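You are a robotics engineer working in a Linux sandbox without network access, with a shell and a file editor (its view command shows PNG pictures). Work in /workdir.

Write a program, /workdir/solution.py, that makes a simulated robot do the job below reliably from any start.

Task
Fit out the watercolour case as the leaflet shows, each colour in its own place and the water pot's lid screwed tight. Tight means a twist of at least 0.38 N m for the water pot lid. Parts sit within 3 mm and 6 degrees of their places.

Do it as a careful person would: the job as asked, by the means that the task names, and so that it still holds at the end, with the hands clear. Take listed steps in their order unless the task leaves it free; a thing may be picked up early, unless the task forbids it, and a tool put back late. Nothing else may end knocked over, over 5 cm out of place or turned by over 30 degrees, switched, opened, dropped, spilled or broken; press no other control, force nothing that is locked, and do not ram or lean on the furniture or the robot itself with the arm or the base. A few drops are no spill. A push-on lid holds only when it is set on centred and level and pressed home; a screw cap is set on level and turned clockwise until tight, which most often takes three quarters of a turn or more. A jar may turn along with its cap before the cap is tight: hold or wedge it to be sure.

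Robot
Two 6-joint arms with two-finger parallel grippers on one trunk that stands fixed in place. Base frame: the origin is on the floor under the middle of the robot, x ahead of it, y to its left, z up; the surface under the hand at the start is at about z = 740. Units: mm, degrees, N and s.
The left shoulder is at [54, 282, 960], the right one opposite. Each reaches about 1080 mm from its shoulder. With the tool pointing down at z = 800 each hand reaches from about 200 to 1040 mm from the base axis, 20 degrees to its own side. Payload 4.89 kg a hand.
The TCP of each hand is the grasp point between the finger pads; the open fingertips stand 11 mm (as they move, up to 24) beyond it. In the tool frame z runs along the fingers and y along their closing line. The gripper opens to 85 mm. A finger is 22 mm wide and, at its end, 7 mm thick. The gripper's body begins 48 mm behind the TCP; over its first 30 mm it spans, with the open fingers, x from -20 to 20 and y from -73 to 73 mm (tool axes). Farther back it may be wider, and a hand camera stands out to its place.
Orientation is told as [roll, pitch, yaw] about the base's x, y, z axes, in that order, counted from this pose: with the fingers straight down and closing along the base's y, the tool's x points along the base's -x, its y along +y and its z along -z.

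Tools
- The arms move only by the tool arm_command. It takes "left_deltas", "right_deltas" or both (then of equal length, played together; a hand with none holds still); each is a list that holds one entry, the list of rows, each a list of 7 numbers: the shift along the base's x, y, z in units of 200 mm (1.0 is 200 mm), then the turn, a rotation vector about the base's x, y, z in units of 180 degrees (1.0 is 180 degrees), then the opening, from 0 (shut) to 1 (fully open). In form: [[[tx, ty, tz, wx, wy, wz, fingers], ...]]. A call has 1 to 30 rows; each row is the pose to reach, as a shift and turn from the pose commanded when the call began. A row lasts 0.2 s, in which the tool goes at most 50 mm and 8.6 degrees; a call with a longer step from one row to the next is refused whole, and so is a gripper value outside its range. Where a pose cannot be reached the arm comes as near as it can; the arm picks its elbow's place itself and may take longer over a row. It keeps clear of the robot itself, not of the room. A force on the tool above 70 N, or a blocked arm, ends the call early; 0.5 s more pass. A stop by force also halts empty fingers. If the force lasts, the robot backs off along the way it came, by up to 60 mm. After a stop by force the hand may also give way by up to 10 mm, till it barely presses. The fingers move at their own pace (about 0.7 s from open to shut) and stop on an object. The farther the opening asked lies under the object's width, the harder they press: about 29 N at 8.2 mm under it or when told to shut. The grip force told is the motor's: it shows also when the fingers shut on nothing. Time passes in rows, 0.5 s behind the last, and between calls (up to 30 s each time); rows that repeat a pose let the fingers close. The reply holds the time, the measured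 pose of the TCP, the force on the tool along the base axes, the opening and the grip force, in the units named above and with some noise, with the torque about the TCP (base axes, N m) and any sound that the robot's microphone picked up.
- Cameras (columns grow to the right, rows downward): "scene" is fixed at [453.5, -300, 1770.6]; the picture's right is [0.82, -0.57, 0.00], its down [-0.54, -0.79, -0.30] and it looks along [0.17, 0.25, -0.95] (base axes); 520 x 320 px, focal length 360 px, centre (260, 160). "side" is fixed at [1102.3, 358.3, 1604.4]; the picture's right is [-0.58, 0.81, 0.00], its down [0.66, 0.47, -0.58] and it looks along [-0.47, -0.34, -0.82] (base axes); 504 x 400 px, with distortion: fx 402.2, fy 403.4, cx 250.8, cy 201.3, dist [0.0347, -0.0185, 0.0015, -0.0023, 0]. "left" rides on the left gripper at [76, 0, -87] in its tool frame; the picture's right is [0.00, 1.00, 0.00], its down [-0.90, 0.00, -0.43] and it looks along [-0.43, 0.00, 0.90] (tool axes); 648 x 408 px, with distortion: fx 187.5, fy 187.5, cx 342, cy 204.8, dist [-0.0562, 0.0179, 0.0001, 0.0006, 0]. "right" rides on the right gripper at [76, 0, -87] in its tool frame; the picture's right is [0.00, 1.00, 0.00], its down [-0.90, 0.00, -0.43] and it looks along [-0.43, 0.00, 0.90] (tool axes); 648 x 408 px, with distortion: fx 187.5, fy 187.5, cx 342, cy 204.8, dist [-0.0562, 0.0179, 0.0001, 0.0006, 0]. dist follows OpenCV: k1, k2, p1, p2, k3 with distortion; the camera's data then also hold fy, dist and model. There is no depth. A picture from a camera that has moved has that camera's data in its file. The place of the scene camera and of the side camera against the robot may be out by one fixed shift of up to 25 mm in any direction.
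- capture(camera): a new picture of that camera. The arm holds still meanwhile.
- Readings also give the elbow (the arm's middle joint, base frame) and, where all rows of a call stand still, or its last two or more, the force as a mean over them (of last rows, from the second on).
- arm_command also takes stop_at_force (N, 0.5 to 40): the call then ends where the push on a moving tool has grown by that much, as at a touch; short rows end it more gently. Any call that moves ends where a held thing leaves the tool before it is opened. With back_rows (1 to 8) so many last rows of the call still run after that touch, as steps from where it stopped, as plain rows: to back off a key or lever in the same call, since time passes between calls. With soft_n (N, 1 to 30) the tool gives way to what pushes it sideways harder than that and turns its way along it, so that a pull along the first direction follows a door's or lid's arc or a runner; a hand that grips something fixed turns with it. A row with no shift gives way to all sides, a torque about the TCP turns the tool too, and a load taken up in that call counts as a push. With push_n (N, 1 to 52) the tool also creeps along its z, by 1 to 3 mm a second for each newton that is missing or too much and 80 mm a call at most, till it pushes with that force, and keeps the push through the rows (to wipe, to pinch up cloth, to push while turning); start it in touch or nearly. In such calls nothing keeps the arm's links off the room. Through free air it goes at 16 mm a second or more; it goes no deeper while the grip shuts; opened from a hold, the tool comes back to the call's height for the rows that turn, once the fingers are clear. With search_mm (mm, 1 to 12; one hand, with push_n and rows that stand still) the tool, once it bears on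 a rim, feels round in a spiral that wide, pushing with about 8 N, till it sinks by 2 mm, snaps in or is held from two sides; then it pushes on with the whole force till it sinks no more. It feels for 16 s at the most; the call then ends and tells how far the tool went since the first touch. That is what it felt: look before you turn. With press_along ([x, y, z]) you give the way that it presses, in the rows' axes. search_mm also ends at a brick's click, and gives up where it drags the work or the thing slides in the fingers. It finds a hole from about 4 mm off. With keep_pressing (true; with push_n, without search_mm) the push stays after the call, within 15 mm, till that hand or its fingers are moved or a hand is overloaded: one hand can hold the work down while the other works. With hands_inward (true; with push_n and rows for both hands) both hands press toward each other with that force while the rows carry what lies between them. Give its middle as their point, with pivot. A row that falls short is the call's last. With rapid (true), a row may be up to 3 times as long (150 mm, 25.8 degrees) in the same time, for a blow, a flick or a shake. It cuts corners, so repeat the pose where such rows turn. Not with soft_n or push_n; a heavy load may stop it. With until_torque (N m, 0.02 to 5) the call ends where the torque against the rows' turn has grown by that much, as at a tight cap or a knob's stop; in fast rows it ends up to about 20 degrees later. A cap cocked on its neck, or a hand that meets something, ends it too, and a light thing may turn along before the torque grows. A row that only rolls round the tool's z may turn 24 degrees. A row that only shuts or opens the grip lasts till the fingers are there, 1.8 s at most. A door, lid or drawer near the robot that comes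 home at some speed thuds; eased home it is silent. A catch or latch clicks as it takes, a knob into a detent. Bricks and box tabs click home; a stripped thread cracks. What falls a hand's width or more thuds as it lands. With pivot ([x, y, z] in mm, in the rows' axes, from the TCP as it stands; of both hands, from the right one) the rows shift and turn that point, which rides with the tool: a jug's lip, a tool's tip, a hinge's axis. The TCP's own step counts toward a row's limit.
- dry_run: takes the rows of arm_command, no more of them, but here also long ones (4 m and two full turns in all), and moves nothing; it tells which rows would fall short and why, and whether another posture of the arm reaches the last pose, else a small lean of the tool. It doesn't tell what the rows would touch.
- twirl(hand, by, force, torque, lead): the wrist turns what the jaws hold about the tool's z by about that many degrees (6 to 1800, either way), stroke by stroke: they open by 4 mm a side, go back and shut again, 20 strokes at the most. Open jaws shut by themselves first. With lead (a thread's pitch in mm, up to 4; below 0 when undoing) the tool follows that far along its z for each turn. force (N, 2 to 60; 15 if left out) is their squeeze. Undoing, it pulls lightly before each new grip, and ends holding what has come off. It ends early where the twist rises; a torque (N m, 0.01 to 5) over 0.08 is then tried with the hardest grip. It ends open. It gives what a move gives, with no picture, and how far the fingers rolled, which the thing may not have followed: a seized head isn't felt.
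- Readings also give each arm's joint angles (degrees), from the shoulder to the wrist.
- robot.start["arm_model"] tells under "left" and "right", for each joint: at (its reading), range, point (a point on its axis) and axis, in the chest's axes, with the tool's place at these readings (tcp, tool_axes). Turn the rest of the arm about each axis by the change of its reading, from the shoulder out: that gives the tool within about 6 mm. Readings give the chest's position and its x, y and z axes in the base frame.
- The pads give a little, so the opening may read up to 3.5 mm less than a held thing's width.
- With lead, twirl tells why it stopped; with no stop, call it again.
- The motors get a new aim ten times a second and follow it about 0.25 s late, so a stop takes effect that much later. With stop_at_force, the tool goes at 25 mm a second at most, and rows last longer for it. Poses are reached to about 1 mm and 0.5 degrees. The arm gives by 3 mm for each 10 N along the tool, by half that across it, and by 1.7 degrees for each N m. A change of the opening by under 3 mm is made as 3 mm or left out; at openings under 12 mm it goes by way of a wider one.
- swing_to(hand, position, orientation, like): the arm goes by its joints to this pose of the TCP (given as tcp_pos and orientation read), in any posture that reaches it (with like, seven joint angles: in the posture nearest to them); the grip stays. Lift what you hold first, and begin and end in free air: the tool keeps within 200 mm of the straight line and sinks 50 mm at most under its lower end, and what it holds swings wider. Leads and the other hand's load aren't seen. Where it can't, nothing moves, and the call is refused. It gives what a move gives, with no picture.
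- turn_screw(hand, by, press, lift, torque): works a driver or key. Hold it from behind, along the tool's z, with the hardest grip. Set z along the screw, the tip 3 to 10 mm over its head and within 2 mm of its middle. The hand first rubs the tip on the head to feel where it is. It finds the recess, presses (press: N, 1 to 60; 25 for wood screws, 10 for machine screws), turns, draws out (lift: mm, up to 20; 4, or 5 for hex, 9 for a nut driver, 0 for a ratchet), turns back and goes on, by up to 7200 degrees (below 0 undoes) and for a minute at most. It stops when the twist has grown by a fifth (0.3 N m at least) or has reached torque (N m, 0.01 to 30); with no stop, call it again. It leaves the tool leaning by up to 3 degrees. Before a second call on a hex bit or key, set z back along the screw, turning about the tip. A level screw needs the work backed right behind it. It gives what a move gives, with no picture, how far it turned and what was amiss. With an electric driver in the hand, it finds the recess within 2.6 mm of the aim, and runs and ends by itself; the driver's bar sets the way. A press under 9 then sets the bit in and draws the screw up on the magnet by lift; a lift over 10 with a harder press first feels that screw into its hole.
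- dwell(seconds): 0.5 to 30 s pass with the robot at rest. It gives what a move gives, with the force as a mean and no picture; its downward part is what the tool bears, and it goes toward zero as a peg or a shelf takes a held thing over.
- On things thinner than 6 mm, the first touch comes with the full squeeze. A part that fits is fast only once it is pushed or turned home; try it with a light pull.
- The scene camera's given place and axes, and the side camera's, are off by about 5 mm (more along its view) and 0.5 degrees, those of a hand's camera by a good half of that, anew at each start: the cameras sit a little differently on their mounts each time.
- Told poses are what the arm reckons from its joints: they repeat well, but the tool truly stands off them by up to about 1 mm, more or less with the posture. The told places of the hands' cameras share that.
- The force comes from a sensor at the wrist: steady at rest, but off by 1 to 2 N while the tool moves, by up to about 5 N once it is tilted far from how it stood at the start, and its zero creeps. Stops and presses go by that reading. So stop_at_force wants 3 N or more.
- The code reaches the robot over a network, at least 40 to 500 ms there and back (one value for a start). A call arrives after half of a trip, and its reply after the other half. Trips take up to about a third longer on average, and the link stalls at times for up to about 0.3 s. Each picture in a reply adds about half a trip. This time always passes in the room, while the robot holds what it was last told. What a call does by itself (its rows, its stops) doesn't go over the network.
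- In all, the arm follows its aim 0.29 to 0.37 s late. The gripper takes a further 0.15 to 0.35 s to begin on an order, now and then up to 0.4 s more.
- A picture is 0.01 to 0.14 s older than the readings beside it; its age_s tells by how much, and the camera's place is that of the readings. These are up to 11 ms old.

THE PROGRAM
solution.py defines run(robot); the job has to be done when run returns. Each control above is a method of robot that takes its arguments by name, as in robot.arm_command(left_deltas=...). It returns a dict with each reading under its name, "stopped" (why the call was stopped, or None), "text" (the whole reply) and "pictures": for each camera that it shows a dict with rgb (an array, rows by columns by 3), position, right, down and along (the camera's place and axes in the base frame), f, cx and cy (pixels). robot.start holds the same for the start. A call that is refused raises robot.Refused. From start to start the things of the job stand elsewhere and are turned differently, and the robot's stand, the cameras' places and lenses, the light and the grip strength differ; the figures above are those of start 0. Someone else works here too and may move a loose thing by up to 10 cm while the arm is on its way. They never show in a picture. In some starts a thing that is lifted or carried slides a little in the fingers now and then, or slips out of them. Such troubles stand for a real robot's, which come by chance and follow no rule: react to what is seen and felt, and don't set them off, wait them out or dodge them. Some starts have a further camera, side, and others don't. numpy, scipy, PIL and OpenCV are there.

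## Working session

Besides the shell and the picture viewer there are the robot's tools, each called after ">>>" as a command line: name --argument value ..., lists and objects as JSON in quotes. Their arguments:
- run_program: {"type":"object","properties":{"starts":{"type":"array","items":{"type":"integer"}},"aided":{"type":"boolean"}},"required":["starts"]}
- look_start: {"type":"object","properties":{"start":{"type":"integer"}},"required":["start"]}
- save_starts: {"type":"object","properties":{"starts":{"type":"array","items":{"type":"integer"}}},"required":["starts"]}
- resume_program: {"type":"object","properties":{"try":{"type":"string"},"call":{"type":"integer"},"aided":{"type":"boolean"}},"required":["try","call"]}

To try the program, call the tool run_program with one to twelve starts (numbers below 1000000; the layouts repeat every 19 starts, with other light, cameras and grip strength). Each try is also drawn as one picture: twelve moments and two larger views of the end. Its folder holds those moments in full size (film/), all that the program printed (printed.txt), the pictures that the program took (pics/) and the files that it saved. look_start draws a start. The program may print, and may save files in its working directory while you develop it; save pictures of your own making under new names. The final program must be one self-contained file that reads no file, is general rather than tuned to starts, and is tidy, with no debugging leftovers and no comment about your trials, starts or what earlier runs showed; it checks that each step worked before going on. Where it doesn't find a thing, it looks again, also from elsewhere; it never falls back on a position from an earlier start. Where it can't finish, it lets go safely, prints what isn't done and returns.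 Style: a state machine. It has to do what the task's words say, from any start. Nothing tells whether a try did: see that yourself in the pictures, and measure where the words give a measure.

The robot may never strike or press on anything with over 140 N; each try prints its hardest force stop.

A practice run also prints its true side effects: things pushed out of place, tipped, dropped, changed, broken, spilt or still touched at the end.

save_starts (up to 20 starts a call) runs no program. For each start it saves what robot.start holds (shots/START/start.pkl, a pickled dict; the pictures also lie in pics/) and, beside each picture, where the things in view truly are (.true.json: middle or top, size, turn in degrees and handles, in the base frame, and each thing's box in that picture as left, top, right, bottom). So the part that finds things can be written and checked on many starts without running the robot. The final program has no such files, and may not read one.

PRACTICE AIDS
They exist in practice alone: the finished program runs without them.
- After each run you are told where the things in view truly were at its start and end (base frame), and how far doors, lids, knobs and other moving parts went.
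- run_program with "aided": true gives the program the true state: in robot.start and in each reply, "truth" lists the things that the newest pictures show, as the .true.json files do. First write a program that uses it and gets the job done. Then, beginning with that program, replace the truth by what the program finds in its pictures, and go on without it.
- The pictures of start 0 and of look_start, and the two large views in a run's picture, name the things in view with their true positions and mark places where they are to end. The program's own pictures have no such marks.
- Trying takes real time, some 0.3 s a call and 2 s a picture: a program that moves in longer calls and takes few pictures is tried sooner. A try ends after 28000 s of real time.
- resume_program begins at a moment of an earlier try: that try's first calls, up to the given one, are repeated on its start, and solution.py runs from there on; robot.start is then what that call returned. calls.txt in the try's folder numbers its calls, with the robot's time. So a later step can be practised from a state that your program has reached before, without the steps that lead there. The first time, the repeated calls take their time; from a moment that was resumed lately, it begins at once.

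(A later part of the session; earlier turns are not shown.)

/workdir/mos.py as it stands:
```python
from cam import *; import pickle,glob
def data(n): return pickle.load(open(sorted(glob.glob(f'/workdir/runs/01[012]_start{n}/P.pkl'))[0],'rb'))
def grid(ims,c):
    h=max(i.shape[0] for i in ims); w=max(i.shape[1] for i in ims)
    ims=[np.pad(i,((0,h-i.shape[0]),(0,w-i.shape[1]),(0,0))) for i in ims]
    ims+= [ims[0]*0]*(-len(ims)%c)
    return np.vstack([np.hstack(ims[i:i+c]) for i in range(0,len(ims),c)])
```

```bash
cd /workdir && ls && cat mk.py && cat src/1_head.py src/2_geom.py src/3_shapes.py
```

```text
M.py
base.py
cal.pkl
cam.py
casegeo.pkl
casegeo.py
casegeo2.pkl
casegeo2.py
collect.py
dev.py
fit0.py
grid.py
lidtest.py
mk.py
mos.py
objgeo.py
pics
runs
shots
show.py
solution.py
src
start0
t_cal.py
t_pan.py
tr.py
v
import glob,sys
def text(): return ''.join(open(f).read() for f in sorted(glob.glob('/workdir/src/[0-9]*.py')))
open('/workdir/M.py','w').write(text())
if len(sys.argv)>1:
    open('/workdir/solution.py','w').write(text()+''.join(open(f).read() for f in sys.argv[1:] if f!='final'))
"""Fits out the watercolour case in the order that its leaflet shows.

Units are mm, degrees and N. A pose is a 4 x 4 matrix in the robot's base frame.
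"""
import itertools

import cv2
import numpy as np
from scipy.ndimage import map_coordinates
from scipy.optimize import linear_sum_assignment
from scipy.spatial import ConvexHull
from scipy.spatial.transform import Rotation


# ---------------------------------------------------------------- geometry

X, Y, Z = np.eye(3)


def unit(v):
    v = np.asarray(v, float)
    return v / (np.linalg.norm(v, axis=-1, keepdims=True) + 1e-12)


def shift(*xyz):
    pose = np.eye(4)
    pose[:3, 3] = np.hstack(xyz)
    return pose


def turn(vector):
    pose = np.eye(4)
    pose[:3, :3] = Rotation.from_rotvec(vector, degrees=True).as_matrix()
    return pose


def spin(degrees):
    return turn(Z * degrees)


def inverse(pose):
    return np.linalg.inv(pose)


def carry(pose, points):
    return np.asarray(points, float) @ pose[:3, :3].T + pose[:3, 3]


def place_of(pose):
    return pose[..., :3, 3]


def put_at(pose, position):
    pose = pose.copy()
    pose[:3, 3] = position
    return pose


def turn_of(pose):
    return Rotation.from_matrix(pose[:3, :3]).as_rotvec(degrees=True)


def yaw_of(pose):
    return np.degrees(np.arctan2(pose[1, 0] - pose[0, 1], pose[0, 0] + pose[1, 1]))


def angle_between(a, b):
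    return np.degrees(np.arccos(np.clip(unit(a) @ unit(b), -1, 1)))


def swing(a, b):
    """The shortest turn that takes direction a to direction b."""
    return turn(unit(np.cross(a, b)) * angle_between(a, b))


def wrap(degrees, period=360):
    return (degrees + period / 2) % period - period / 2


def distance(a, b):
    """Horizontal distance of two poses."""
    return np.linalg.norm(a[:2, 3] - b[:2, 3])


def block(x0, x1, y0, y1, z0, z1):
    """A box as (pose of its middle, half sizes)."""
    low, high = np.array([x0, y0, z0], float), np.array([x1, y1, z1], float)
    return shift((low + high) / 2), np.abs(high - low) / 2


def moved(pose, blocks):
    return [(pose @ middle, half) for middle, half in blocks]


def corners(middle, half):
    return carry(middle, np.array(list(itertools.product((-1, 1), repeat=3))) * half)


def skin(blocks, spacing):
    """Points on the faces of boxes."""
    points = []
    for middle, half in blocks:
        axes = [np.linspace(-1, 1, int(np.ceil(2 * h / spacing)) + 1) for h in half]
        grid = np.stack(np.meshgrid(*axes), -1).reshape(-1, 3)
        points.append(carry(middle, grid[np.abs(grid).max(1) == 1] * half))
    return np.vstack(points)


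def gap(points, blocks):
    """Least distance from the points to the boxes; below zero inside one."""
    low, high = points.min(0), points.max(0)
    least = 60.0
    for middle, half in blocks:
        extent = np.abs(middle[:3, :3]) @ half
        if np.maximum(low - place_of(middle) - extent, place_of(middle) - extent - high).max() < least:
            out = np.abs((points - place_of(middle)) @ middle[:3, :3]) - half
            away = np.linalg.norm(np.maximum(out, 0), axis=1) + np.minimum(out.max(1), 0)
            least = min(least, away.min())
    return least


def hidden(eye, points, blocks):
    """Which of the sight lines from the eye to the points pass through a box."""
    if not blocks or not len(points):
        return np.zeros(len(points), bool)
    middles = np.array([b[0] for b in blocks])
    halves = np.array([b[1] for b in blocks])[:, None]
    start = (eye - place_of(middles))[:, None] @ middles[:, :3, :3]
    way = (points - eye) @ middles[:, :3, :3] + 1e-9
    a, b = (-halves - start) / way, (halves - start) / way
    enter, leave = np.minimum(a, b).max(2), np.maximum(a, b).min(2)
    return ((enter < leave) & (enter < 1) & (leave > 0)).any(0)


def fingertip(width):
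    """How far the fingertips stand beyond the TCP at this opening."""
    return 24.3 - 57.15 + np.sqrt(57.15 ** 2 - (width / 2 - 5.5) ** 2)


def finger_blocks(width):
    tip, y = fingertip(width), width / 2
    blocks = []
    for s in (1, -1):
        blocks += [block(-11, 11, s * y, s * (y + 7), tip - 7, tip),
                   block(-11, 11, s * y, s * (y + 13.5), tip - 41, tip - 7),
                   block(-19, 19, s * (y + 1), s * (y + 34), tip - 60, tip - 41)]
    return blocks


def palm_blocks(width):
    y = 62 + 0.13 * width
    return [block(-20, 20, -y, y, -85, -40), block(-38, 38, -42, 42, -150, -72)]


CAMERA_BLOCK = block(38, 102, -26, 26, -124, -74)
WRIST_BLOCK = block(-44, 44, -44, 44, -292, -150)


# ---------------------------------------------------------------- the parts

def lathe(profile, sides=24):
    """Convex pieces of a round body, from (radius, height) pairs."""
    angles = np.arange(sides) * 2 * np.pi / sides
    rings = [np.c_[r * np.cos(angles), r * np.sin(angles), np.full(sides, z)] for r, z in profile]
    return [np.vstack(pair) for pair in zip(rings, rings[1:])]


def ridges(vertices, spacing):
    """Samples on the edges of a convex piece: point, tangent and both faces' normals."""
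    hull = ConvexHull(vertices)
    samples = []
    for a, neighbours in enumerate(hull.neighbors):
        for k, b in enumerate(neighbours):
            n1, n2 = hull.equations[[a, b], :3]
            if a < b and n1 @ n2 < 0.9999:
                p, q = vertices[np.delete(hull.simplices[a], k)]
                count = max(1, round(np.linalg.norm(q - p) / spacing))
                samples += [[p + (q - p) * (i + 0.5) / count, unit(np.cross(n1, n2)), n1, n2]
                            for i in range(count)]
    return np.array(samples)


def decal(outline, z, spacing):
    """Samples round a dark patch on a top face; the outline runs anticlockwise."""
    samples = []
    for p, q in zip(outline, np.roll(outline, -1, 0)):
        count = max(1, round(np.linalg.norm(q - p) / spacing))
        samples += [[[*(p + (q - p) * (i + 0.5) / count), z], [*unit(p - q), 0], Z, Z]
                    for i in range(count)]
    return np.array(samples)


def rectangle(x, y):
    return np.array([[x, y], [-x, y], [-x, -y], [x, -y]], float)


class Shape:
    """The edges that a part shows, and the tint that sets it off from what lies round it."""

    def __init__(self, tint, solid, patches=(), shading=0.0, blocks=()):
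        samples = np.vstack([solid, *patches])
        self.tint, self.shading, self.blocks = tint, shading, list(blocks)
        self.points, self.tangents = samples[:, 0], samples[:, 1]
        self.normals = samples[:, 2:]
        self.values = np.ones((len(samples), 2))
        self.values[len(solid):, 1] = 0

    def steps(self, poses, eye):
        """For each pose and sample the expected step in tint across the edge; 0 if unseen."""
        local = np.einsum('hji,hj->hi', poses[:, :3, :3], eye - place_of(poses))
        sight = unit(local[:, None] - self.points)
        facing = np.einsum('hni,nfi->hnf', sight, self.normals) > 0.06
        light = 1 + self.shading * np.einsum('hi,nfi->hnf', poses[:, 2, :3], self.normals)
        seen = facing * self.values * light
        step = seen[..., 0] - seen[..., 1]
        return np.sign(step) * (np.abs(step) > 0.25)


def box_shape(tint, size, spacing, **more):
    return Shape(tint, ridges(corners(np.eye(4), np.array(size) / 2), spacing), **more)


def round_shape(tint, profile, spacing, **more):
    samples = np.vstack([ridges(piece, spacing) for piece in lathe(profile)])
    joint = (np.abs(samples[:, 2:, 2]).max(1) > 0.999) & (samples[:, 0, 2] > profile[0][1] + 0.1) \
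        & (samples[:, 0, 2] < profile[-1][1] - 0.1)
    return Shape(tint, samples[~joint], **more)


# The case's frame: origin in the middle of its underside, x to its back, y to its left.
FLOOR = 8.0
RAIL_ROWS, RAIL_Y, CELL_PITCH = (45.0, -16.0), 55.5, 26.0
SPONGE_AT, DISH_AT, RING_AT = (46.0, -56.3), (-17.0, -88.2), (46.0, -114.2)
FORK_X, FORK_YS = -64.0, (-20.0, 60.0)


def case_blocks():
    blocks = []
    for s in (1, -1):
        blocks += [block(s * 84.4, s * 92, -153, 153, 0, 18), block(-92, 92, s * 145.1, s * 153, 0, 18)]
        for x in RAIL_ROWS:
            y = RAIL_Y + s * 80.9
            blocks.append(block(x - 22.8, x + 22.8, y, y + s * 3.7, FLOOR, 13))
            blocks += [block(x + q * 19.15, x + q * 22.85, y, y - s * 14.6, FLOOR, 13) for q in (1, -1)]
        for (x, y), a, b in ((SPONGE_AT, 20.75, 13.7), (DISH_AT, 20.75, 26.75)):
            blocks += [block(x + s * a, x + s * (a + 2.8), y - b - 2.8, y + b + 2.8, FLOOR, 12),
                       block(x - a - 2.8, x + a + 2.8, y + s * b, y + s * (b + 2.8), FLOOR, 12)]
        blocks += [block(FORK_X + s * 6, FORK_X + s * 10, y - 4, y + 4, FLOOR, 22) for y in FORK_YS]
    blocks += [block(FORK_X - 10, FORK_X + 10, y - 4, y + 4, FLOOR, 14) for y in FORK_YS]
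    for k in range(16):
        blocks += moved(shift(RING_AT, 0) @ spin(22.5 * k), [block(19.8, 23.5, -4.6, 4.6, FLOOR, 15)])
    return blocks


def case_shape():
    blocks = case_blocks()
    samples = np.vstack([ridges(corners(*b), 4.0) for b in blocks])
    samples[:, 0, 2] = np.maximum(samples[:, 0, 2], FLOOR)
    inside = (np.abs(samples[:, 0, 0]) < 85) & (np.abs(samples[:, 0, 1]) < 146)
    return Shape('wood', samples[inside], blocks=blocks)


CASE = case_shape()
PAN_SIZE = (19.0, 30.0, 14.0)
PAN_BODY = ridges(corners(*block(-9.5, 9.5, -15, 15, -5, 6)), 3.0)
BLANK_PAN = Shape('white', PAN_BODY, shading=0.7)
PAINTED_PAN = Shape('white', PAN_BODY, [decal(rectangle(8, 13.5), 6.6, 3.0)], shading=0.7)
```

```bash
cd /workdir && cat src/4_vision.py src/5_pans.py && cat dev.py
```

```text
# ---------------------------------------------------------------- seeing

def sample(image, pixels):
    """The image at these (column, row) places."""
    at = [pixels[..., 1], pixels[..., 0]]
    if image.ndim == 2:
        return map_coordinates(image, at, order=1, mode='nearest')
    return np.stack([sample(image[..., c], pixels) for c in range(image.shape[2])], -1)


def edge_field(rgb):
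    """Edge directions as doubled-angle vectors: long at a clear edge, whatever its polarity."""
    r, g, b = cv2.split(np.log(cv2.GaussianBlur(rgb, (0, 0), 0.7) + 25))
    total = 0
    for channel in ((r + g + b) / 3, 1.5 * (r - b), 2 * g - r - b):
        dy, dx = np.gradient(channel)
        total = total + (dx + 1j * dy) ** 2
    peak = cv2.dilate(np.abs(total).astype(np.float32), np.ones((3, 3)))
    return (total / (peak + 0.035 ** 2)).astype(np.complex64)


class View:
    """One picture with its camera."""

    def __init__(self, picture, mount=np.eye(4), blocks=()):
        u, _, vt = np.linalg.svd(np.array([picture['right'], picture['down'], picture['along']], float).T)
        self.told = shift(picture['position'])
        self.told[:3, :3] = u @ vt
        self.focal = np.array([picture['f'], picture.get('fy', picture['f'])])
        self.centre = np.array([picture['cx'], picture['cy']])
        self.dist = picture.get('dist', np.zeros(5))
        self.rgb = np.asarray(picture['rgb'], np.float32)
        self.blocks = list(blocks)
        self.maps = {}
        self.mount(mount)

    def mount(self, correction):
        self.pose = self.told @ correction
        self.eye = place_of(self.pose)

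    def project(self, points):
        """Pixels of the points, and which of them lie in the picture."""
        local = (points - self.eye) @ self.pose[:3, :3]
        depth = np.maximum(local[..., 2], 1)
        x, y = local[..., 0] / depth, local[..., 1] / depth
        k1, k2, p1, p2, k3 = self.dist
        r2 = np.minimum(x * x + y * y, 4)
        gain = 1 + r2 * (k1 + r2 * (k2 + r2 * k3))
        bent = np.stack([x * gain + 2 * p1 * x * y + p2 * (r2 + 2 * x * x),
                         y * gain + 2 * p2 * x * y + p1 * (r2 + 2 * y * y)], -1)
        pixels = bent * self.focal + self.centre
        inside = (r2 < 2.4) & (local[..., 2] > 15) & (pixels > 4).all(-1) \
            & (pixels < np.array(self.rgb.shape[1::-1]) - 5).all(-1)
        return pixels, inside

    def slope(self, points):
        """Pixels per mm along the base's axes, as N x 2 x 3."""
        return np.stack([self.project(points + 0.05 * a)[0] - self.project(points - 0.05 * a)[0]
                         for a in np.eye(3)], -1) * 10

    def sees(self, points):
        points = np.atleast_2d(points)
        return self.project(points)[1] & ~hidden(self.eye, points, self.blocks)

    def wood(self):
        """The colour of the bench in this picture."""
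        if 'bench' not in self.maps:
            pixels = self.rgb[:230:3, ::3].reshape(-1, 3)
            r, g, b = pixels.T
            warm = (r > 60) & (r < 250) & (r > g) & (b < 0.75 * r) & (g > 0.6 * r)
            self.maps['bench'] = np.median(pixels[warm] if warm.sum() > 200 else pixels, 0) + 1
        return self.maps['bench']

    def tint(self, name):
        if name not in self.maps:
            r, g, b = cv2.split(cv2.GaussianBlur(self.rgb, (0, 0), 0.6))
            wr, wg, wb = self.wood()
            if name == 'wood':
                value = r - 0.8 * b
            elif name == 'white':
                value = 1.5 * (np.minimum(np.minimum(r, g), b) - 0.7 * wb / wr * np.maximum(np.maximum(r, g), b))
            elif name == 'cool':
                value = 100 * (np.log(b + 20) - np.log(r + 20))
            elif name == 'yellow':
                value = 100 * (np.log(g + 20) - np.log(b + 20))
            else:
                value = 100 * (np.log(r + 20) - np.log(g + 20))
            self.maps[name] = value
        return self.maps[name]

    def edges(self):
        if 'edges' not in self.maps:
            self.maps['edges'] = edge_field(self.rgb)
        return self.maps['edges']


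def match_edges(shape, pose, view, reach, blocks):
    """Seeks the shape's edges in a view, within reach pixels of where the pose puts them.

    Gives the points in sight, their pixel shift per mm, the offsets found and which were found.
    """
    step = shape.steps(pose[None], view.eye)[0]
    points = carry(pose, shape.points[step != 0])
    tangents = shape.tangents[step != 0] @ pose[:3, :3].T * step[step != 0, None]
    sight = points - view.eye
    margin = np.linalg.norm(sight, axis=1, keepdims=True) / view.focal[0]
    outside = points - 2 * margin * unit(np.cross(tangents, sight))
    pixels, keep = view.project(points)
    if shape.blocks:
        keep &= ~hidden(view.eye, outside + sight, view.blocks + blocks + moved(pose, shape.blocks))
        keep &= ~hidden(view.eye, points - 0.5 * unit(sight), moved(pose, shape.blocks))
    else:
        keep &= ~hidden(view.eye, outside - 2 * unit(sight), view.blocks + blocks)
    points, pixels = points[keep], pixels[keep]
    slope = view.slope(points)
    along = unit(np.einsum('nij,nj->ni', slope, tangents[keep]))
    across = along[:, ::-1] * [1, -1]
    stations = np.arange(-reach - 1, reach + 1.01, 0.5)
    strip = pixels[:, None, None] + stations[:, None, None] * across[:, None, None] \
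        + np.array([-1, 0, 1])[:, None] * along[:, None, None]
    profile = sample(view.tint(shape.tint), strip).mean(2)
    rise, stations = profile[:, 2:] - profile[:, :-2], stations[1:-1]
    before, middle, after = rise[:, :-2], rise[:, 1:-1], rise[:, 2:]
    peaks = (middle >= before) & (middle >= after) & (middle > 2.5)
    best = np.argmax(peaks * np.sqrt(np.abs(middle)) * np.exp(-(stations[1:-1] / reach) ** 2), 1)
    a, b, c, found = (m[np.arange(len(best)), best] for m in (before, middle, after, peaks))
    offsets = stations[best + 1] + 0.25 * (a - c) / np.minimum(a - 2 * b + c, -1e-6)
    return points, np.einsum('ni,nij->nj', across, slope), np.where(found, offsets, 0), found


def rigid_rows(points, gains, frame):
    """Pixel shifts per mm and per degree of a motion in this frame."""
    gains = gains @ frame[:3, :3]
    return np.hstack([gains, np.radians(np.cross(carry(inverse(frame), points), gains))])


def motion(vector):
    return shift(vector[:3]) @ turn(vector[3:])


def robust_step(rows, offsets, state, spread, scale):
    """The change of state that explains the offsets, with outliers weighed down."""
    prior = np.diag(1 / np.square(spread))
    change, weights = np.zeros(len(state)), 1 / (1 + (offsets / (2 * scale)) ** 2)
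    for _ in range(5):
        weighed = rows.T * weights
        change = np.linalg.solve(weighed @ rows + prior, weighed @ offsets - prior @ state)
        weights = 1 / (1 + ((offsets - rows @ change) / scale) ** 2)
    return change


def fit(shape, pose, views, spread, blocks=(), axes=np.eye(4), reaches=(4, 3, 2, 2)):
    """Refines a pose; spread tells how free it is along and about the axes.

    Gives the pose and the share of the shape's edges that are seen where it puts them.
    """
    frame = put_at(axes, place_of(pose))
    start, state, share = inverse(frame) @ pose, np.zeros(6), 0.0
    for reach in reaches:
        matches = [match_edges(shape, pose, view, reach, list(blocks)) for view in views]
        points, gains, offsets, found = (np.concatenate(m) for m in zip(*matches))
        if found.sum() < 8:
            return pose, 0.0
        rows = rigid_rows(points[found], gains[found], put_at(frame, place_of(pose)))
        change = robust_step(rows, offsets[found], state, spread, reach / 4)
        state += change
        pose = frame @ motion(state) @ start
        share = np.exp(-(offsets[found] - rows @ change) ** 2).sum() / (len(found) + 4)
    return pose, share


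def calibrate(case, views):
    """Finds the case and how the camera sits on its mount, from views in differing attitudes."""
    spread = [30, 30, 3, 0.02, 0.02, 10, 1, 1, 1, 0.1, 0.1, 0.1]
    start, state, share = case, np.zeros(12), 0.0
    for reach in (9, 7, 5, 4, 3, 2, 2):
        rows, offsets, total = [], [], 0
        for view in views:
            points, gains, offset, found = match_edges(CASE, case, view, reach, [])
            rows.append(np.hstack([rigid_rows(points, gains, case), -rigid_rows(points, gains, view.pose)])[found])
            offsets.append(offset[found])
            total += len(found)
        rows, offsets = np.vstack(rows), np.concatenate(offsets)
        change = robust_step(rows, offsets, state, spread, reach / 4)
        state += change
        case, mount = start @ motion(state[:6]), motion(state[6:])
        for view in views:
            view.mount(mount)
        share = np.exp(-(offsets - rows @ change) ** 2).sum() / (total + 4)
    return case, mount, share


def plan_field(views, area, z, cell):
    """The views' edges on a level plane, as a map whose columns run along x and rows along y."""
    x0, x1, y0, y1 = area
    x, y = np.meshgrid(np.arange(x0, x1, cell), np.arange(y0, y1, cell))
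    points = np.stack([x, y, np.full(x.shape, z)], -1)
    total, weights = 0, 1e-3
    for view in views:
        pixels, inside = view.project(points)
        if view.blocks:
            inside &= pixels[..., 1] < 224
        sight = points - view.eye
        weight = inside * (200 * sight[..., 2] / np.square(sight).sum(-1)) ** 2
        picture = cv2.remap(view.rgb, pixels.astype(np.float32), None, cv2.INTER_LINEAR,
                            borderMode=cv2.BORDER_REPLICATE)
        total, weights = total + weight * edge_field(picture), weights + weight
    return total / weights


def spot(shape, views, area, z, yaws, count, cell=1.5, apart=18):
    """The likeliest poses of an upright shape whose origin lies at height z, best first."""
    step = shape.steps(np.eye(4)[None], Z * 1e5)[0]
    points, tangents = shape.points[step != 0], shape.tangents[step != 0]
    field = plan_field(views, area, z + points[:, 2].mean(), cell)
    parts = [cv2.GaussianBlur(part.astype(np.float32), (0, 0), 1.0) for part in (field.real, field.imag)]
    radius = int(np.linalg.norm(points[:, :2], axis=1).max() / cell) + 1
    scores = []
    for yaw in yaws:
        column, row = np.round(carry(spin(yaw), points)[:, :2] / cell).astype(int).T + radius
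        kernel = np.zeros((2 * radius + 1,) * 2, np.complex64)
        np.add.at(kernel, (row, column), -(carry(spin(yaw), tangents) @ [1, 1j, 0]) ** 2 / len(points))
        scores.append(sum(cv2.filter2D(part, -1, k.copy(), borderType=cv2.BORDER_CONSTANT)
                          for part, k in zip(parts, (kernel.real, kernel.imag))))
    best, which = np.max(scores, 0), np.argmax(scores, 0)
    poses = []
    for _ in range(count):
        row, column = np.unravel_index(best.argmax(), best.shape)
        pose = shift(area[0] + column * cell, area[2] + row * cell, z) @ spin(yaws[which[row, column]])
        poses.append((pose, best[row, column]))
        cv2.circle(best, (int(column), int(row)), int(apart / cell), -1.0, -1)
    return poses


def edge_scores(shape, poses, views):
    """How well each of many poses lines up with the edges in the views."""
    middle = np.median(place_of(poses), 0)
    offsets = np.einsum('hij,nj->hni', poses[:, :3, :3], shape.points) + (place_of(poses) - middle)[:, None]
    tangents = np.einsum('hij,nj->hni', poses[:, :3, :3], shape.tangents)
    total = 0
    for view in views:
        slope = view.slope(middle[None])[0]
        depth = (middle - view.eye) @ view.pose[:3, 2]
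        pixels = view.project(middle)[0] + offsets @ slope.T / (1 + offsets @ view.pose[:3, 2] / depth)[..., None]
        column, row = np.moveaxis(np.clip(pixels + 0.5, 0, np.array(view.rgb.shape[1::-1]) - 1).astype(int), -1, 0)
        along = tangents @ (slope[0] + 1j * slope[1])
        agree = -(view.edges()[row, column] * np.conj(along) ** 2).real / (np.abs(along) + 1e-6)
        total = total + ((agree - 0.2 * np.abs(along)) * (shape.steps(poses, view.eye) != 0)).sum(1) \
            / np.linalg.norm(slope[0])
    return total / (len(views) * len(shape.points))


def search_box(shape, size, middle, levels, views, rng, scatter=4.0):
    """Poses of a box that lies in any attitude near this point, on one of these levels."""
    count = 1500
    lean = unit(rng.normal(size=(count, 3)) * [1, 1, 0]) * rng.uniform(10, 45, (count, 1))
    lean[:count // 2] = 0
    lying = np.array([0 * X, 90 * Y, 90 * X])[rng.choice(3, count, p=(0.65, 0.3, 0.05))]
    attitude = Rotation.from_rotvec(lean, degrees=True) * Rotation.from_rotvec(lying, degrees=True)
    yaw = Rotation.from_rotvec(rng.uniform(0, 360, (count, 1)) * Z, degrees=True)
    poses = np.tile(np.eye(4), (count, 1, 1))
    poses[:, :3, :3] = (yaw * attitude).as_matrix()
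    poses[:, :2, 3] = middle[:2] + rng.normal(0, scatter, (count, 2))
    poses[:, 2, 3] = rng.choice(levels, count) + np.abs(poses[:, 2, :3]) @ size / 2
    for keep, reach in ((80, 1.8), (40, 1.2), (20, 0.7), (10, 0.4)):
        best = poses[np.argsort(-edge_scores(shape, poses, views))[:keep]]
        tries = np.repeat(best, 10, 0)
        jitter = Rotation.from_rotvec(rng.normal(0, 4 * reach, (len(tries), 3)), degrees=True)
        tries[:, :3, :3] = jitter.as_matrix() @ tries[:, :3, :3]
        tries[:, :3, 3] += rng.normal(0, 0.8 * reach, (len(tries), 3))
        poses = np.vstack([best, tries])
    scores = edge_scores(shape, poses, views)
    return poses[scores.argmax()], scores.max()


def best_views(views, point, count):
    """The nearest views that show a point and its surroundings."""
    around = point + 18 * np.array([X, -X, Y, -Y])
    return sorted((v for v in views if v.sees(around).all()), key=lambda v: np.linalg.norm(v.eye - point))[:count]

import os,pickle,glob,time; os.system('python /workdir/mk.py')
from M import *
from mos import data,grid,save
np.set_printoptions(precision=2,suppress=True,linewidth=160)
NS=[int(f.split('start')[1].split('/')[0]) for f in sorted(glob.glob('/workdir/runs/01[01]_*/P.pkl'))]
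def toolpose(p):
    T=shift(p['tcp']); T[:3,:3]=Rotation.from_euler('xyz',p['ori'],degrees=True).as_matrix()@np.diag([-1,1,-1.]); return T
def view(p,m=np.eye(4),w=85): return View(p,m,moved(toolpose(p),finger_blocks(w)+palm_blocks(w)))
def truth(P): return list({(t['name'],tuple(t['centre'])):t for p in P for t in (p['truth'] or [])}.values())
def draw(shape,pose,v,blocks=[],s=4,r=None,reach=2):
    pts,g,o,f=match_edges(shape,pose,v,reach,list(blocks)); px=v.project(pts)[0]
    im=cv2.resize(v.rgb,None,fx=s,fy=s,interpolation=cv2.INTER_CUBIC).clip(0,255).astype(np.uint8)
    for u,k,d in zip(px,f,o): cv2.circle(im,tuple(np.round((u+.5)*s-.5).astype(int)),1,(0,255,0) if k and abs(d)<.8 else (255,0,255) if k else (255,0,0),-1)
    if r:
        c=(v.project(place_of(pose))[0]*s).astype(int).clip(0,[647*s,407*s]); im=np.pad(im,((r*s,r*s),(r*s,r*s),(0,0)))[c[1]:c[1]+2*r*s,c[0]:c[0]+2*r*s]
    return im
```

```bash
cd /workdir && cat base.py && cat lidtest.py && cat collect.py && cat t_pan.py t_cal.py mos.py tr.py
```

```text
import numpy as np, pickle
from scipy.spatial.transform import Rotation as Rot
def rot(o): return Rot.from_euler('xyz',o,degrees=True)
class A:
    def __init__(s,robot):
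        s.r=robot; s.last=robot.start; s.P=[]
        s.cmd={h:(np.array(s.last[h+'_tcp_pos']),rot(s.last[h+'_orientation'])) for h in('left','right')}
        s.w={'left':1.0,'right':1.0}
    def move(s,h,p,o=None,w=None,step=40,hold=0,**kw):
        p0,r0=s.cmd[h]
        if w is not None: s.w[h]=w/85
        r1=r0 if o is None else o if isinstance(o,Rot) else rot(o)
        dp=np.array(p)-p0; dr=(r1*r0.inv()).as_rotvec(degrees=True)
        n=int(max(1,np.ceil(np.linalg.norm(dp)/step),np.ceil(np.linalg.norm(dr)/8)))
        rows=[[*(dp*k/n/200),*(dr*k/n/180),s.w[h]] for k in list(range(1,n+1))+[n]*hold]
        rows=[[float(x) for x in r] for r in rows]
        s.last=L=s.r.arm_command(**{h+'_deltas':[rows]},**kw)
        s.cmd[h]=(np.array(p,float),r1)
        m=np.array(L[h+'_tcp_pos']); mr=rot(L[h+'_orientation'])
        print(h,np.round(p,1),'err',np.round(m-p,1),np.round((mr*r1.inv()).as_rotvec(degrees=True),1),'F',L[h+'_force'],'T',L[h+'_wrist_torque'],'w',L[h+'_width'],L[h+'_grasp_force'],L['stopped'],L['t'])
        if L['stopped']: s.cmd[h]=(m,mr)
        return L
    def cap(s,h,tag=''):
        p=s.r.capture(camera=h)['pictures'][h]; p['tcp']=s.last.get(h+'_tcp_pos'); p['ori']=s.last.get(h+'_orientation'); p['hand']=h; p['tag']=tag;p['w']=s.last.get(h+'_width')
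        s.P.append(p); pickle.dump(s.P,open('P.pkl','wb')); return p
    def look(s,h,x,y,z,yaw=0,pitch=0,tag=''):
        r=rot([0,pitch,yaw]); s.move(h,np.array([x,y,z])-r.apply([-76,0,87]),r,hold=1); return s.cap(h,tag)
def tip(w): return 24.3-57.15+np.sqrt(57.15**2-(w/2-5.5)**2)
def run(robot):
    a=A(robot); h='right'; pot=np.array([811.3,-174.6]); a.w['left']=56/85; a.w[h]=0
    L=a.move(h,a.cmd[h][0]+[0,0,40],hold=2); a.cmd[h]=(np.array(L[h+'_tcp_pos']),rot(L[h+'_orientation'])); a.cap(h)
    psi=-25; el=25; base=830; z=base+817.9-3-757+2
    a.move(h,[*pot,z],[0,0,20]); a.move(h,[*pot,z],[0,0,psi+180]); a.cap(h)
    R=rot([0,el-90,psi]); d=R.apply([0,0,-1]); n=R.apply([1,0,0]); e=rot([0,0,psi]).apply([1,0,0])
    U=np.array([*pot,base+18])+8*e; T=U-11*n-tip(36)*d
    a.move('left',[650,100,950],R); a.move('left',T-100*d+[0,0,10],R); a.cap('left'); a.move('left',T-45*d,R); a.cap('left')
    a.move('left',T,R,step=4,stop_at_force=5); a.cap('left')
    a.move('left',T,R,w=0,hold=2); a.cap('left'); a.cap('side'); a.cap(h)
    y0=psi+180+45
    for k in range(8):
        a.move(h,a.cmd[h][0],w=50,hold=1); a.move(h,[*pot,z+2.5],[0,0,y0])
        a.move(h,[*pot,z+2.5],w=0,hold=1)
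        for j in range(3):
            L=a.move(h,[*pot,z+2.5],[0,0,y0-30*(j+1)],hold=1,until_torque=.15); print('   L',L['left_force'],L['left_wrist_torque'],L['left_width'],L['left_grasp_force'])
            if L['stopped']: break
        if L['stopped']: print(L['stopped']); break
    for k in range(20):
        L=a.move(h,a.cmd[h][0],Rot.from_euler('z',-1,degrees=True)*a.cmd[h][1],hold=1); print('   L',L['left_force'],L['left_wrist_torque'],L['left_width'],L['left_grasp_force'])
    a.cap(h); a.cap('left')
def run(robot):
    a=A(robot)
    T=robot.start['truth']; 
    C=[np.array(t['centre'][:2]) for t in T if t['name']=='watercolour case'][0]
    base={'left':np.array([60,420.]),'right':np.array([60,-420.])}
    out=[]
    def go(h,p,o):
        p0,r0=a.cmd[h]; y0=a.yaw[h]; t0=a.tilt[h]
        n=int(max(1,np.ceil(np.linalg.norm(p-p0)/45),np.ceil((abs(o[0]-y0)+np.linalg.norm(o[1]-t0))/8)))
        poses=[(p0+(p-p0)*k/n,Rot.from_rotvec(t0+(o[1]-t0)*k/n,degrees=True)*rot([0,0,y0+(o[0]-y0)*k/n])) for k in range(1,n+1)]
        poses.append(poses[-1])
        for i in range(0,len(poses),19):
            p0,r0=a.cmd[h]; ch=poses[i:i+19]
            rows=[[float(x) for x in (*((q-p0)/200),*((r*r0.inv()).as_rotvec(degrees=True)/180),1.0)] for q,r in ch]
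            L=robot.arm_command(**{h+'_deltas':[rows]}); a.cmd[h]=ch[-1]; a.last=L
        m=np.array(L[h+'_tcp_pos']); a.yaw[h],a.tilt[h]=o
        if np.linalg.norm(m-p)>3 or L['stopped']:
            print('short',h,p,m,L['stopped']); a.cmd[h]=(m,rot(L[h+'_orientation']))
    def look(h,c,yaw,tag,tilt=(0,0,0)):
        tilt=np.array(tilt,float); r=Rot.from_rotvec(tilt,degrees=True)*rot([0,0,yaw]); p=np.array(c,float)-r.apply([-76,0,87])
        W=p+r.apply([0,0,242]); d=W[:2]-base[h]; mx=np.hypot(95+np.sqrt(805**2-(W[2]-960)**2),134)
        if np.linalg.norm(d)>mx: p[:2]-=d*(1-mx/np.linalg.norm(d))
        go(h,p,(yaw,tilt)); c=robot.capture(camera=h); q=c['pictures'][h]
        q.update(tcp=a.last[h+'_tcp_pos'],ori=a.last[h+'_orientation'],hand=h,tag=tag,truth=c.get('truth')); out.append(q)
    a.yaw={'left':0,'right':0}; a.tilt={'left':np.zeros(3),'right':np.zeros(3)}
    Z=np.zeros(3)
    for h,s in(('left',1),('right',-1)):
        o='left' if h=='right' else 'right'
        go(o,np.array([480,-s*520,1050.]),(0,Z))
        look(h,(560,s*150,1150),0,'over')
        look(h,(C[0]-50,C[1]+s*20,950),0,'cal')
        look(h,(C[0]-20,C[1]+s*60,950),-s*100,'cal')
        look(h,(C[0]-20,C[1]-s*20,950),s*70,'cal')
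        look(h,(C[0]-130,C[1]+s*40,930),-s*20,'cal',(0,-25,0))
        look(h,(C[0]-40,C[1]+s*140,950),0,'cal',(-s*25,0,0))
        for x,y in((-150,190),(-150,320),(-150,450),(-20,450),(-20,320),(-20,190)):
            look(h,(C[0]+x,C[1]+s*y,960),0,'survey')
        if h=='left':
            pans={t['name']:t for q in out for t in (q['truth'] or []) if 'paint pan' in t['name']}
            odd=sorted(pans.values(),key=lambda t:-t['tilt'])[:2]
            for t in odd:
                x,y=t['centre'][:2]; z=940 if x>C[0]+40 else 900
                look(h,(x-60,y,z),0,'close '+t['name']); look(h,(x-10,y+70,z),-60,'close '+t['name']); look(h,(x-10,y-70,z),60,'close '+t['name'])
            for t in pans.values():
                if t['tilt']>170 or ('white' in t['name'] and t['tilt']<10):
                    c=np.array(t['centre']); yaw=(t['yaw']+45)%90-45
                    if c[0]>C[0]-30 or np.linalg.norm(c[:2]-base[h])>900: continue
                    e=rot([0,0,yaw]).apply([1,0,0]); tilt=-45*rot([0,0,yaw]).apply([0,1,0])
                    look(h,c-e*45+[0,0,130],yaw,'pre '+t['name'],tilt); look(h,c-e*45+[0,0,58],yaw,'macro '+t['name'],tilt); go(h,a.cmd[h][0]+[0,0,80],(yaw,tilt))
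            go(h,a.cmd[h][0]+[0,0,100],(0,Z))
    pickle.dump(dict(P=out,start=robot.start),open('P.pkl','wb'))
from dev import *
import sys
cal=pickle.load(open('cal.pkl','rb')); rng=np.random.default_rng(0)
R=[];F=[];ims=[]
for n in NS:
    P=data(n)['P']; case,m=cal[n,'left']; T=[t for t in truth(P) if 'paint' in t['name']]; TC=np.array([t['centre'] for t in T])
    V=[view(p,m) for p in P if p['hand']=='left' and p['tag'] in('survey','cal')]
    t0=time.time(); c=place_of(case)
    S=spot(BLANK_PAN,V,(c[0]-225,c[0]+125,c[1]+50,c[1]+550),c[2]+4,np.arange(0,180,15),30)
    S=[(p,s) for p,s in S if gap(place_of(p)[None],moved(case,[block(-92,92,-153,153,0,20)]))>3]
    rank=[]
    for i,(p,s) in enumerate(S):
        d=np.linalg.norm(TC[:,:2]-p[:2,3],axis=1); k=d.argmin()
        if d[k]<12: rank.append(i)
        W=best_views(V,place_of(p),4)
        if len(W)<2: continue
        q,sc=search_box(BLANK_PAN,np.array(PAN_SIZE),place_of(p),[c[2],c[2]-9],W,rng)
        q2,sh=fit(BLANK_PAN,q,W,[2,2,2,6,6,6],reaches=(2.5,2,2))
        tilt=angle_between(q2[:3,2],Z); tt=T[k]['tilt']
        if d[k]<12:
            e=place_of(q2)-TC[k]; R.append([s,sc,sh,*e,min(tilt,180-tilt)-min(tt,180-tt),d[k]])
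            if np.linalg.norm(e)>3.5 or abs(R[-1][6])>9: print('  ',n,T[k]['name'],tt,np.array(R[-1]),len(W)); ims+=[draw(BLANK_PAN,q2,w,r=28) for w in W[:2]]
        else: F.append([s,sc,sh,*(place_of(q2)-c)])
    print(n,len(T),len(rank),rank[-2:],len(S),'%.1fs'%(time.time()-t0))
R=np.array(R);F=np.array(F); print(np.percentile(R,[0,5,50,95,100],axis=0)); print(np.percentile(F[:,:3],[50,95,100],axis=0)); print(F[np.argsort(-F[:,1])[:8]])
if ims: save('a',grid(ims[:32],8))
from dev import *
out={}
for n in NS:
    P=data(n)['P']; c=[t for t in truth(P) if 'case' in t['name']][0]['centre']
    for h in('left','right'):
        t0=time.time()
        o=[view(p) for p in P if p['hand']==h and p['tag']=='over']
        S=spot(CASE,o,(350,1050,-500,500),749,np.arange(-180,180,4),2,cell=3,apart=40)
        V=[view(p) for p in P if p['hand']==h and p['tag']=='cal']
        case,m,sh=calibrate(S[0][0],V); out[n,h]=(case,m)
        print(n,h[0],'%.2f %.2f'%(S[0][1],S[1][1]),place_of(S[0][0])[:2]-c[:2],'%.0f'%yaw_of(S[0][0]),'|',place_of(case)-[*c[:2],749],'%.2f'%yaw_of(case),place_of(m),turn_of(m),'%.2f %.1fs'%(sh,time.time()-t0))
pickle.dump(out,open('cal.pkl','wb'))
from cam import *; import pickle,glob
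def data(n): return pickle.load(open(sorted(glob.glob(f'/workdir/runs/01[012]_start{n}/P.pkl'))[0],'rb'))
def grid(ims,c):
    h=max(i.shape[0] for i in ims); w=max(i.shape[1] for i in ims)
    ims=[np.pad(i,((0,h-i.shape[0]),(0,w-i.shape[1]),(0,0))) for i in ims]
    ims+= [ims[0]*0]*(-len(ims)%c)
    return np.vstack([np.hstack(ims[i:i+c]) for i in range(0,len(ims),c)])
import json,glob,pickle,numpy as np
def truth(n):
    T={}
    for f in glob.glob(f'/workdir/shots/{n}/pics/*.true.json'):
        for t in json.load(open(f))['things']: T[(t['name'],tuple(t['centre']))]=t
    return list(T.values())
def case(n): return np.array([t for t in truth(n) if t['name']=='watercolour case'][0]['centre'])
def ld(n): return pickle.load(open(f'/workdir/shots/{n}/start.pkl','rb'))
```

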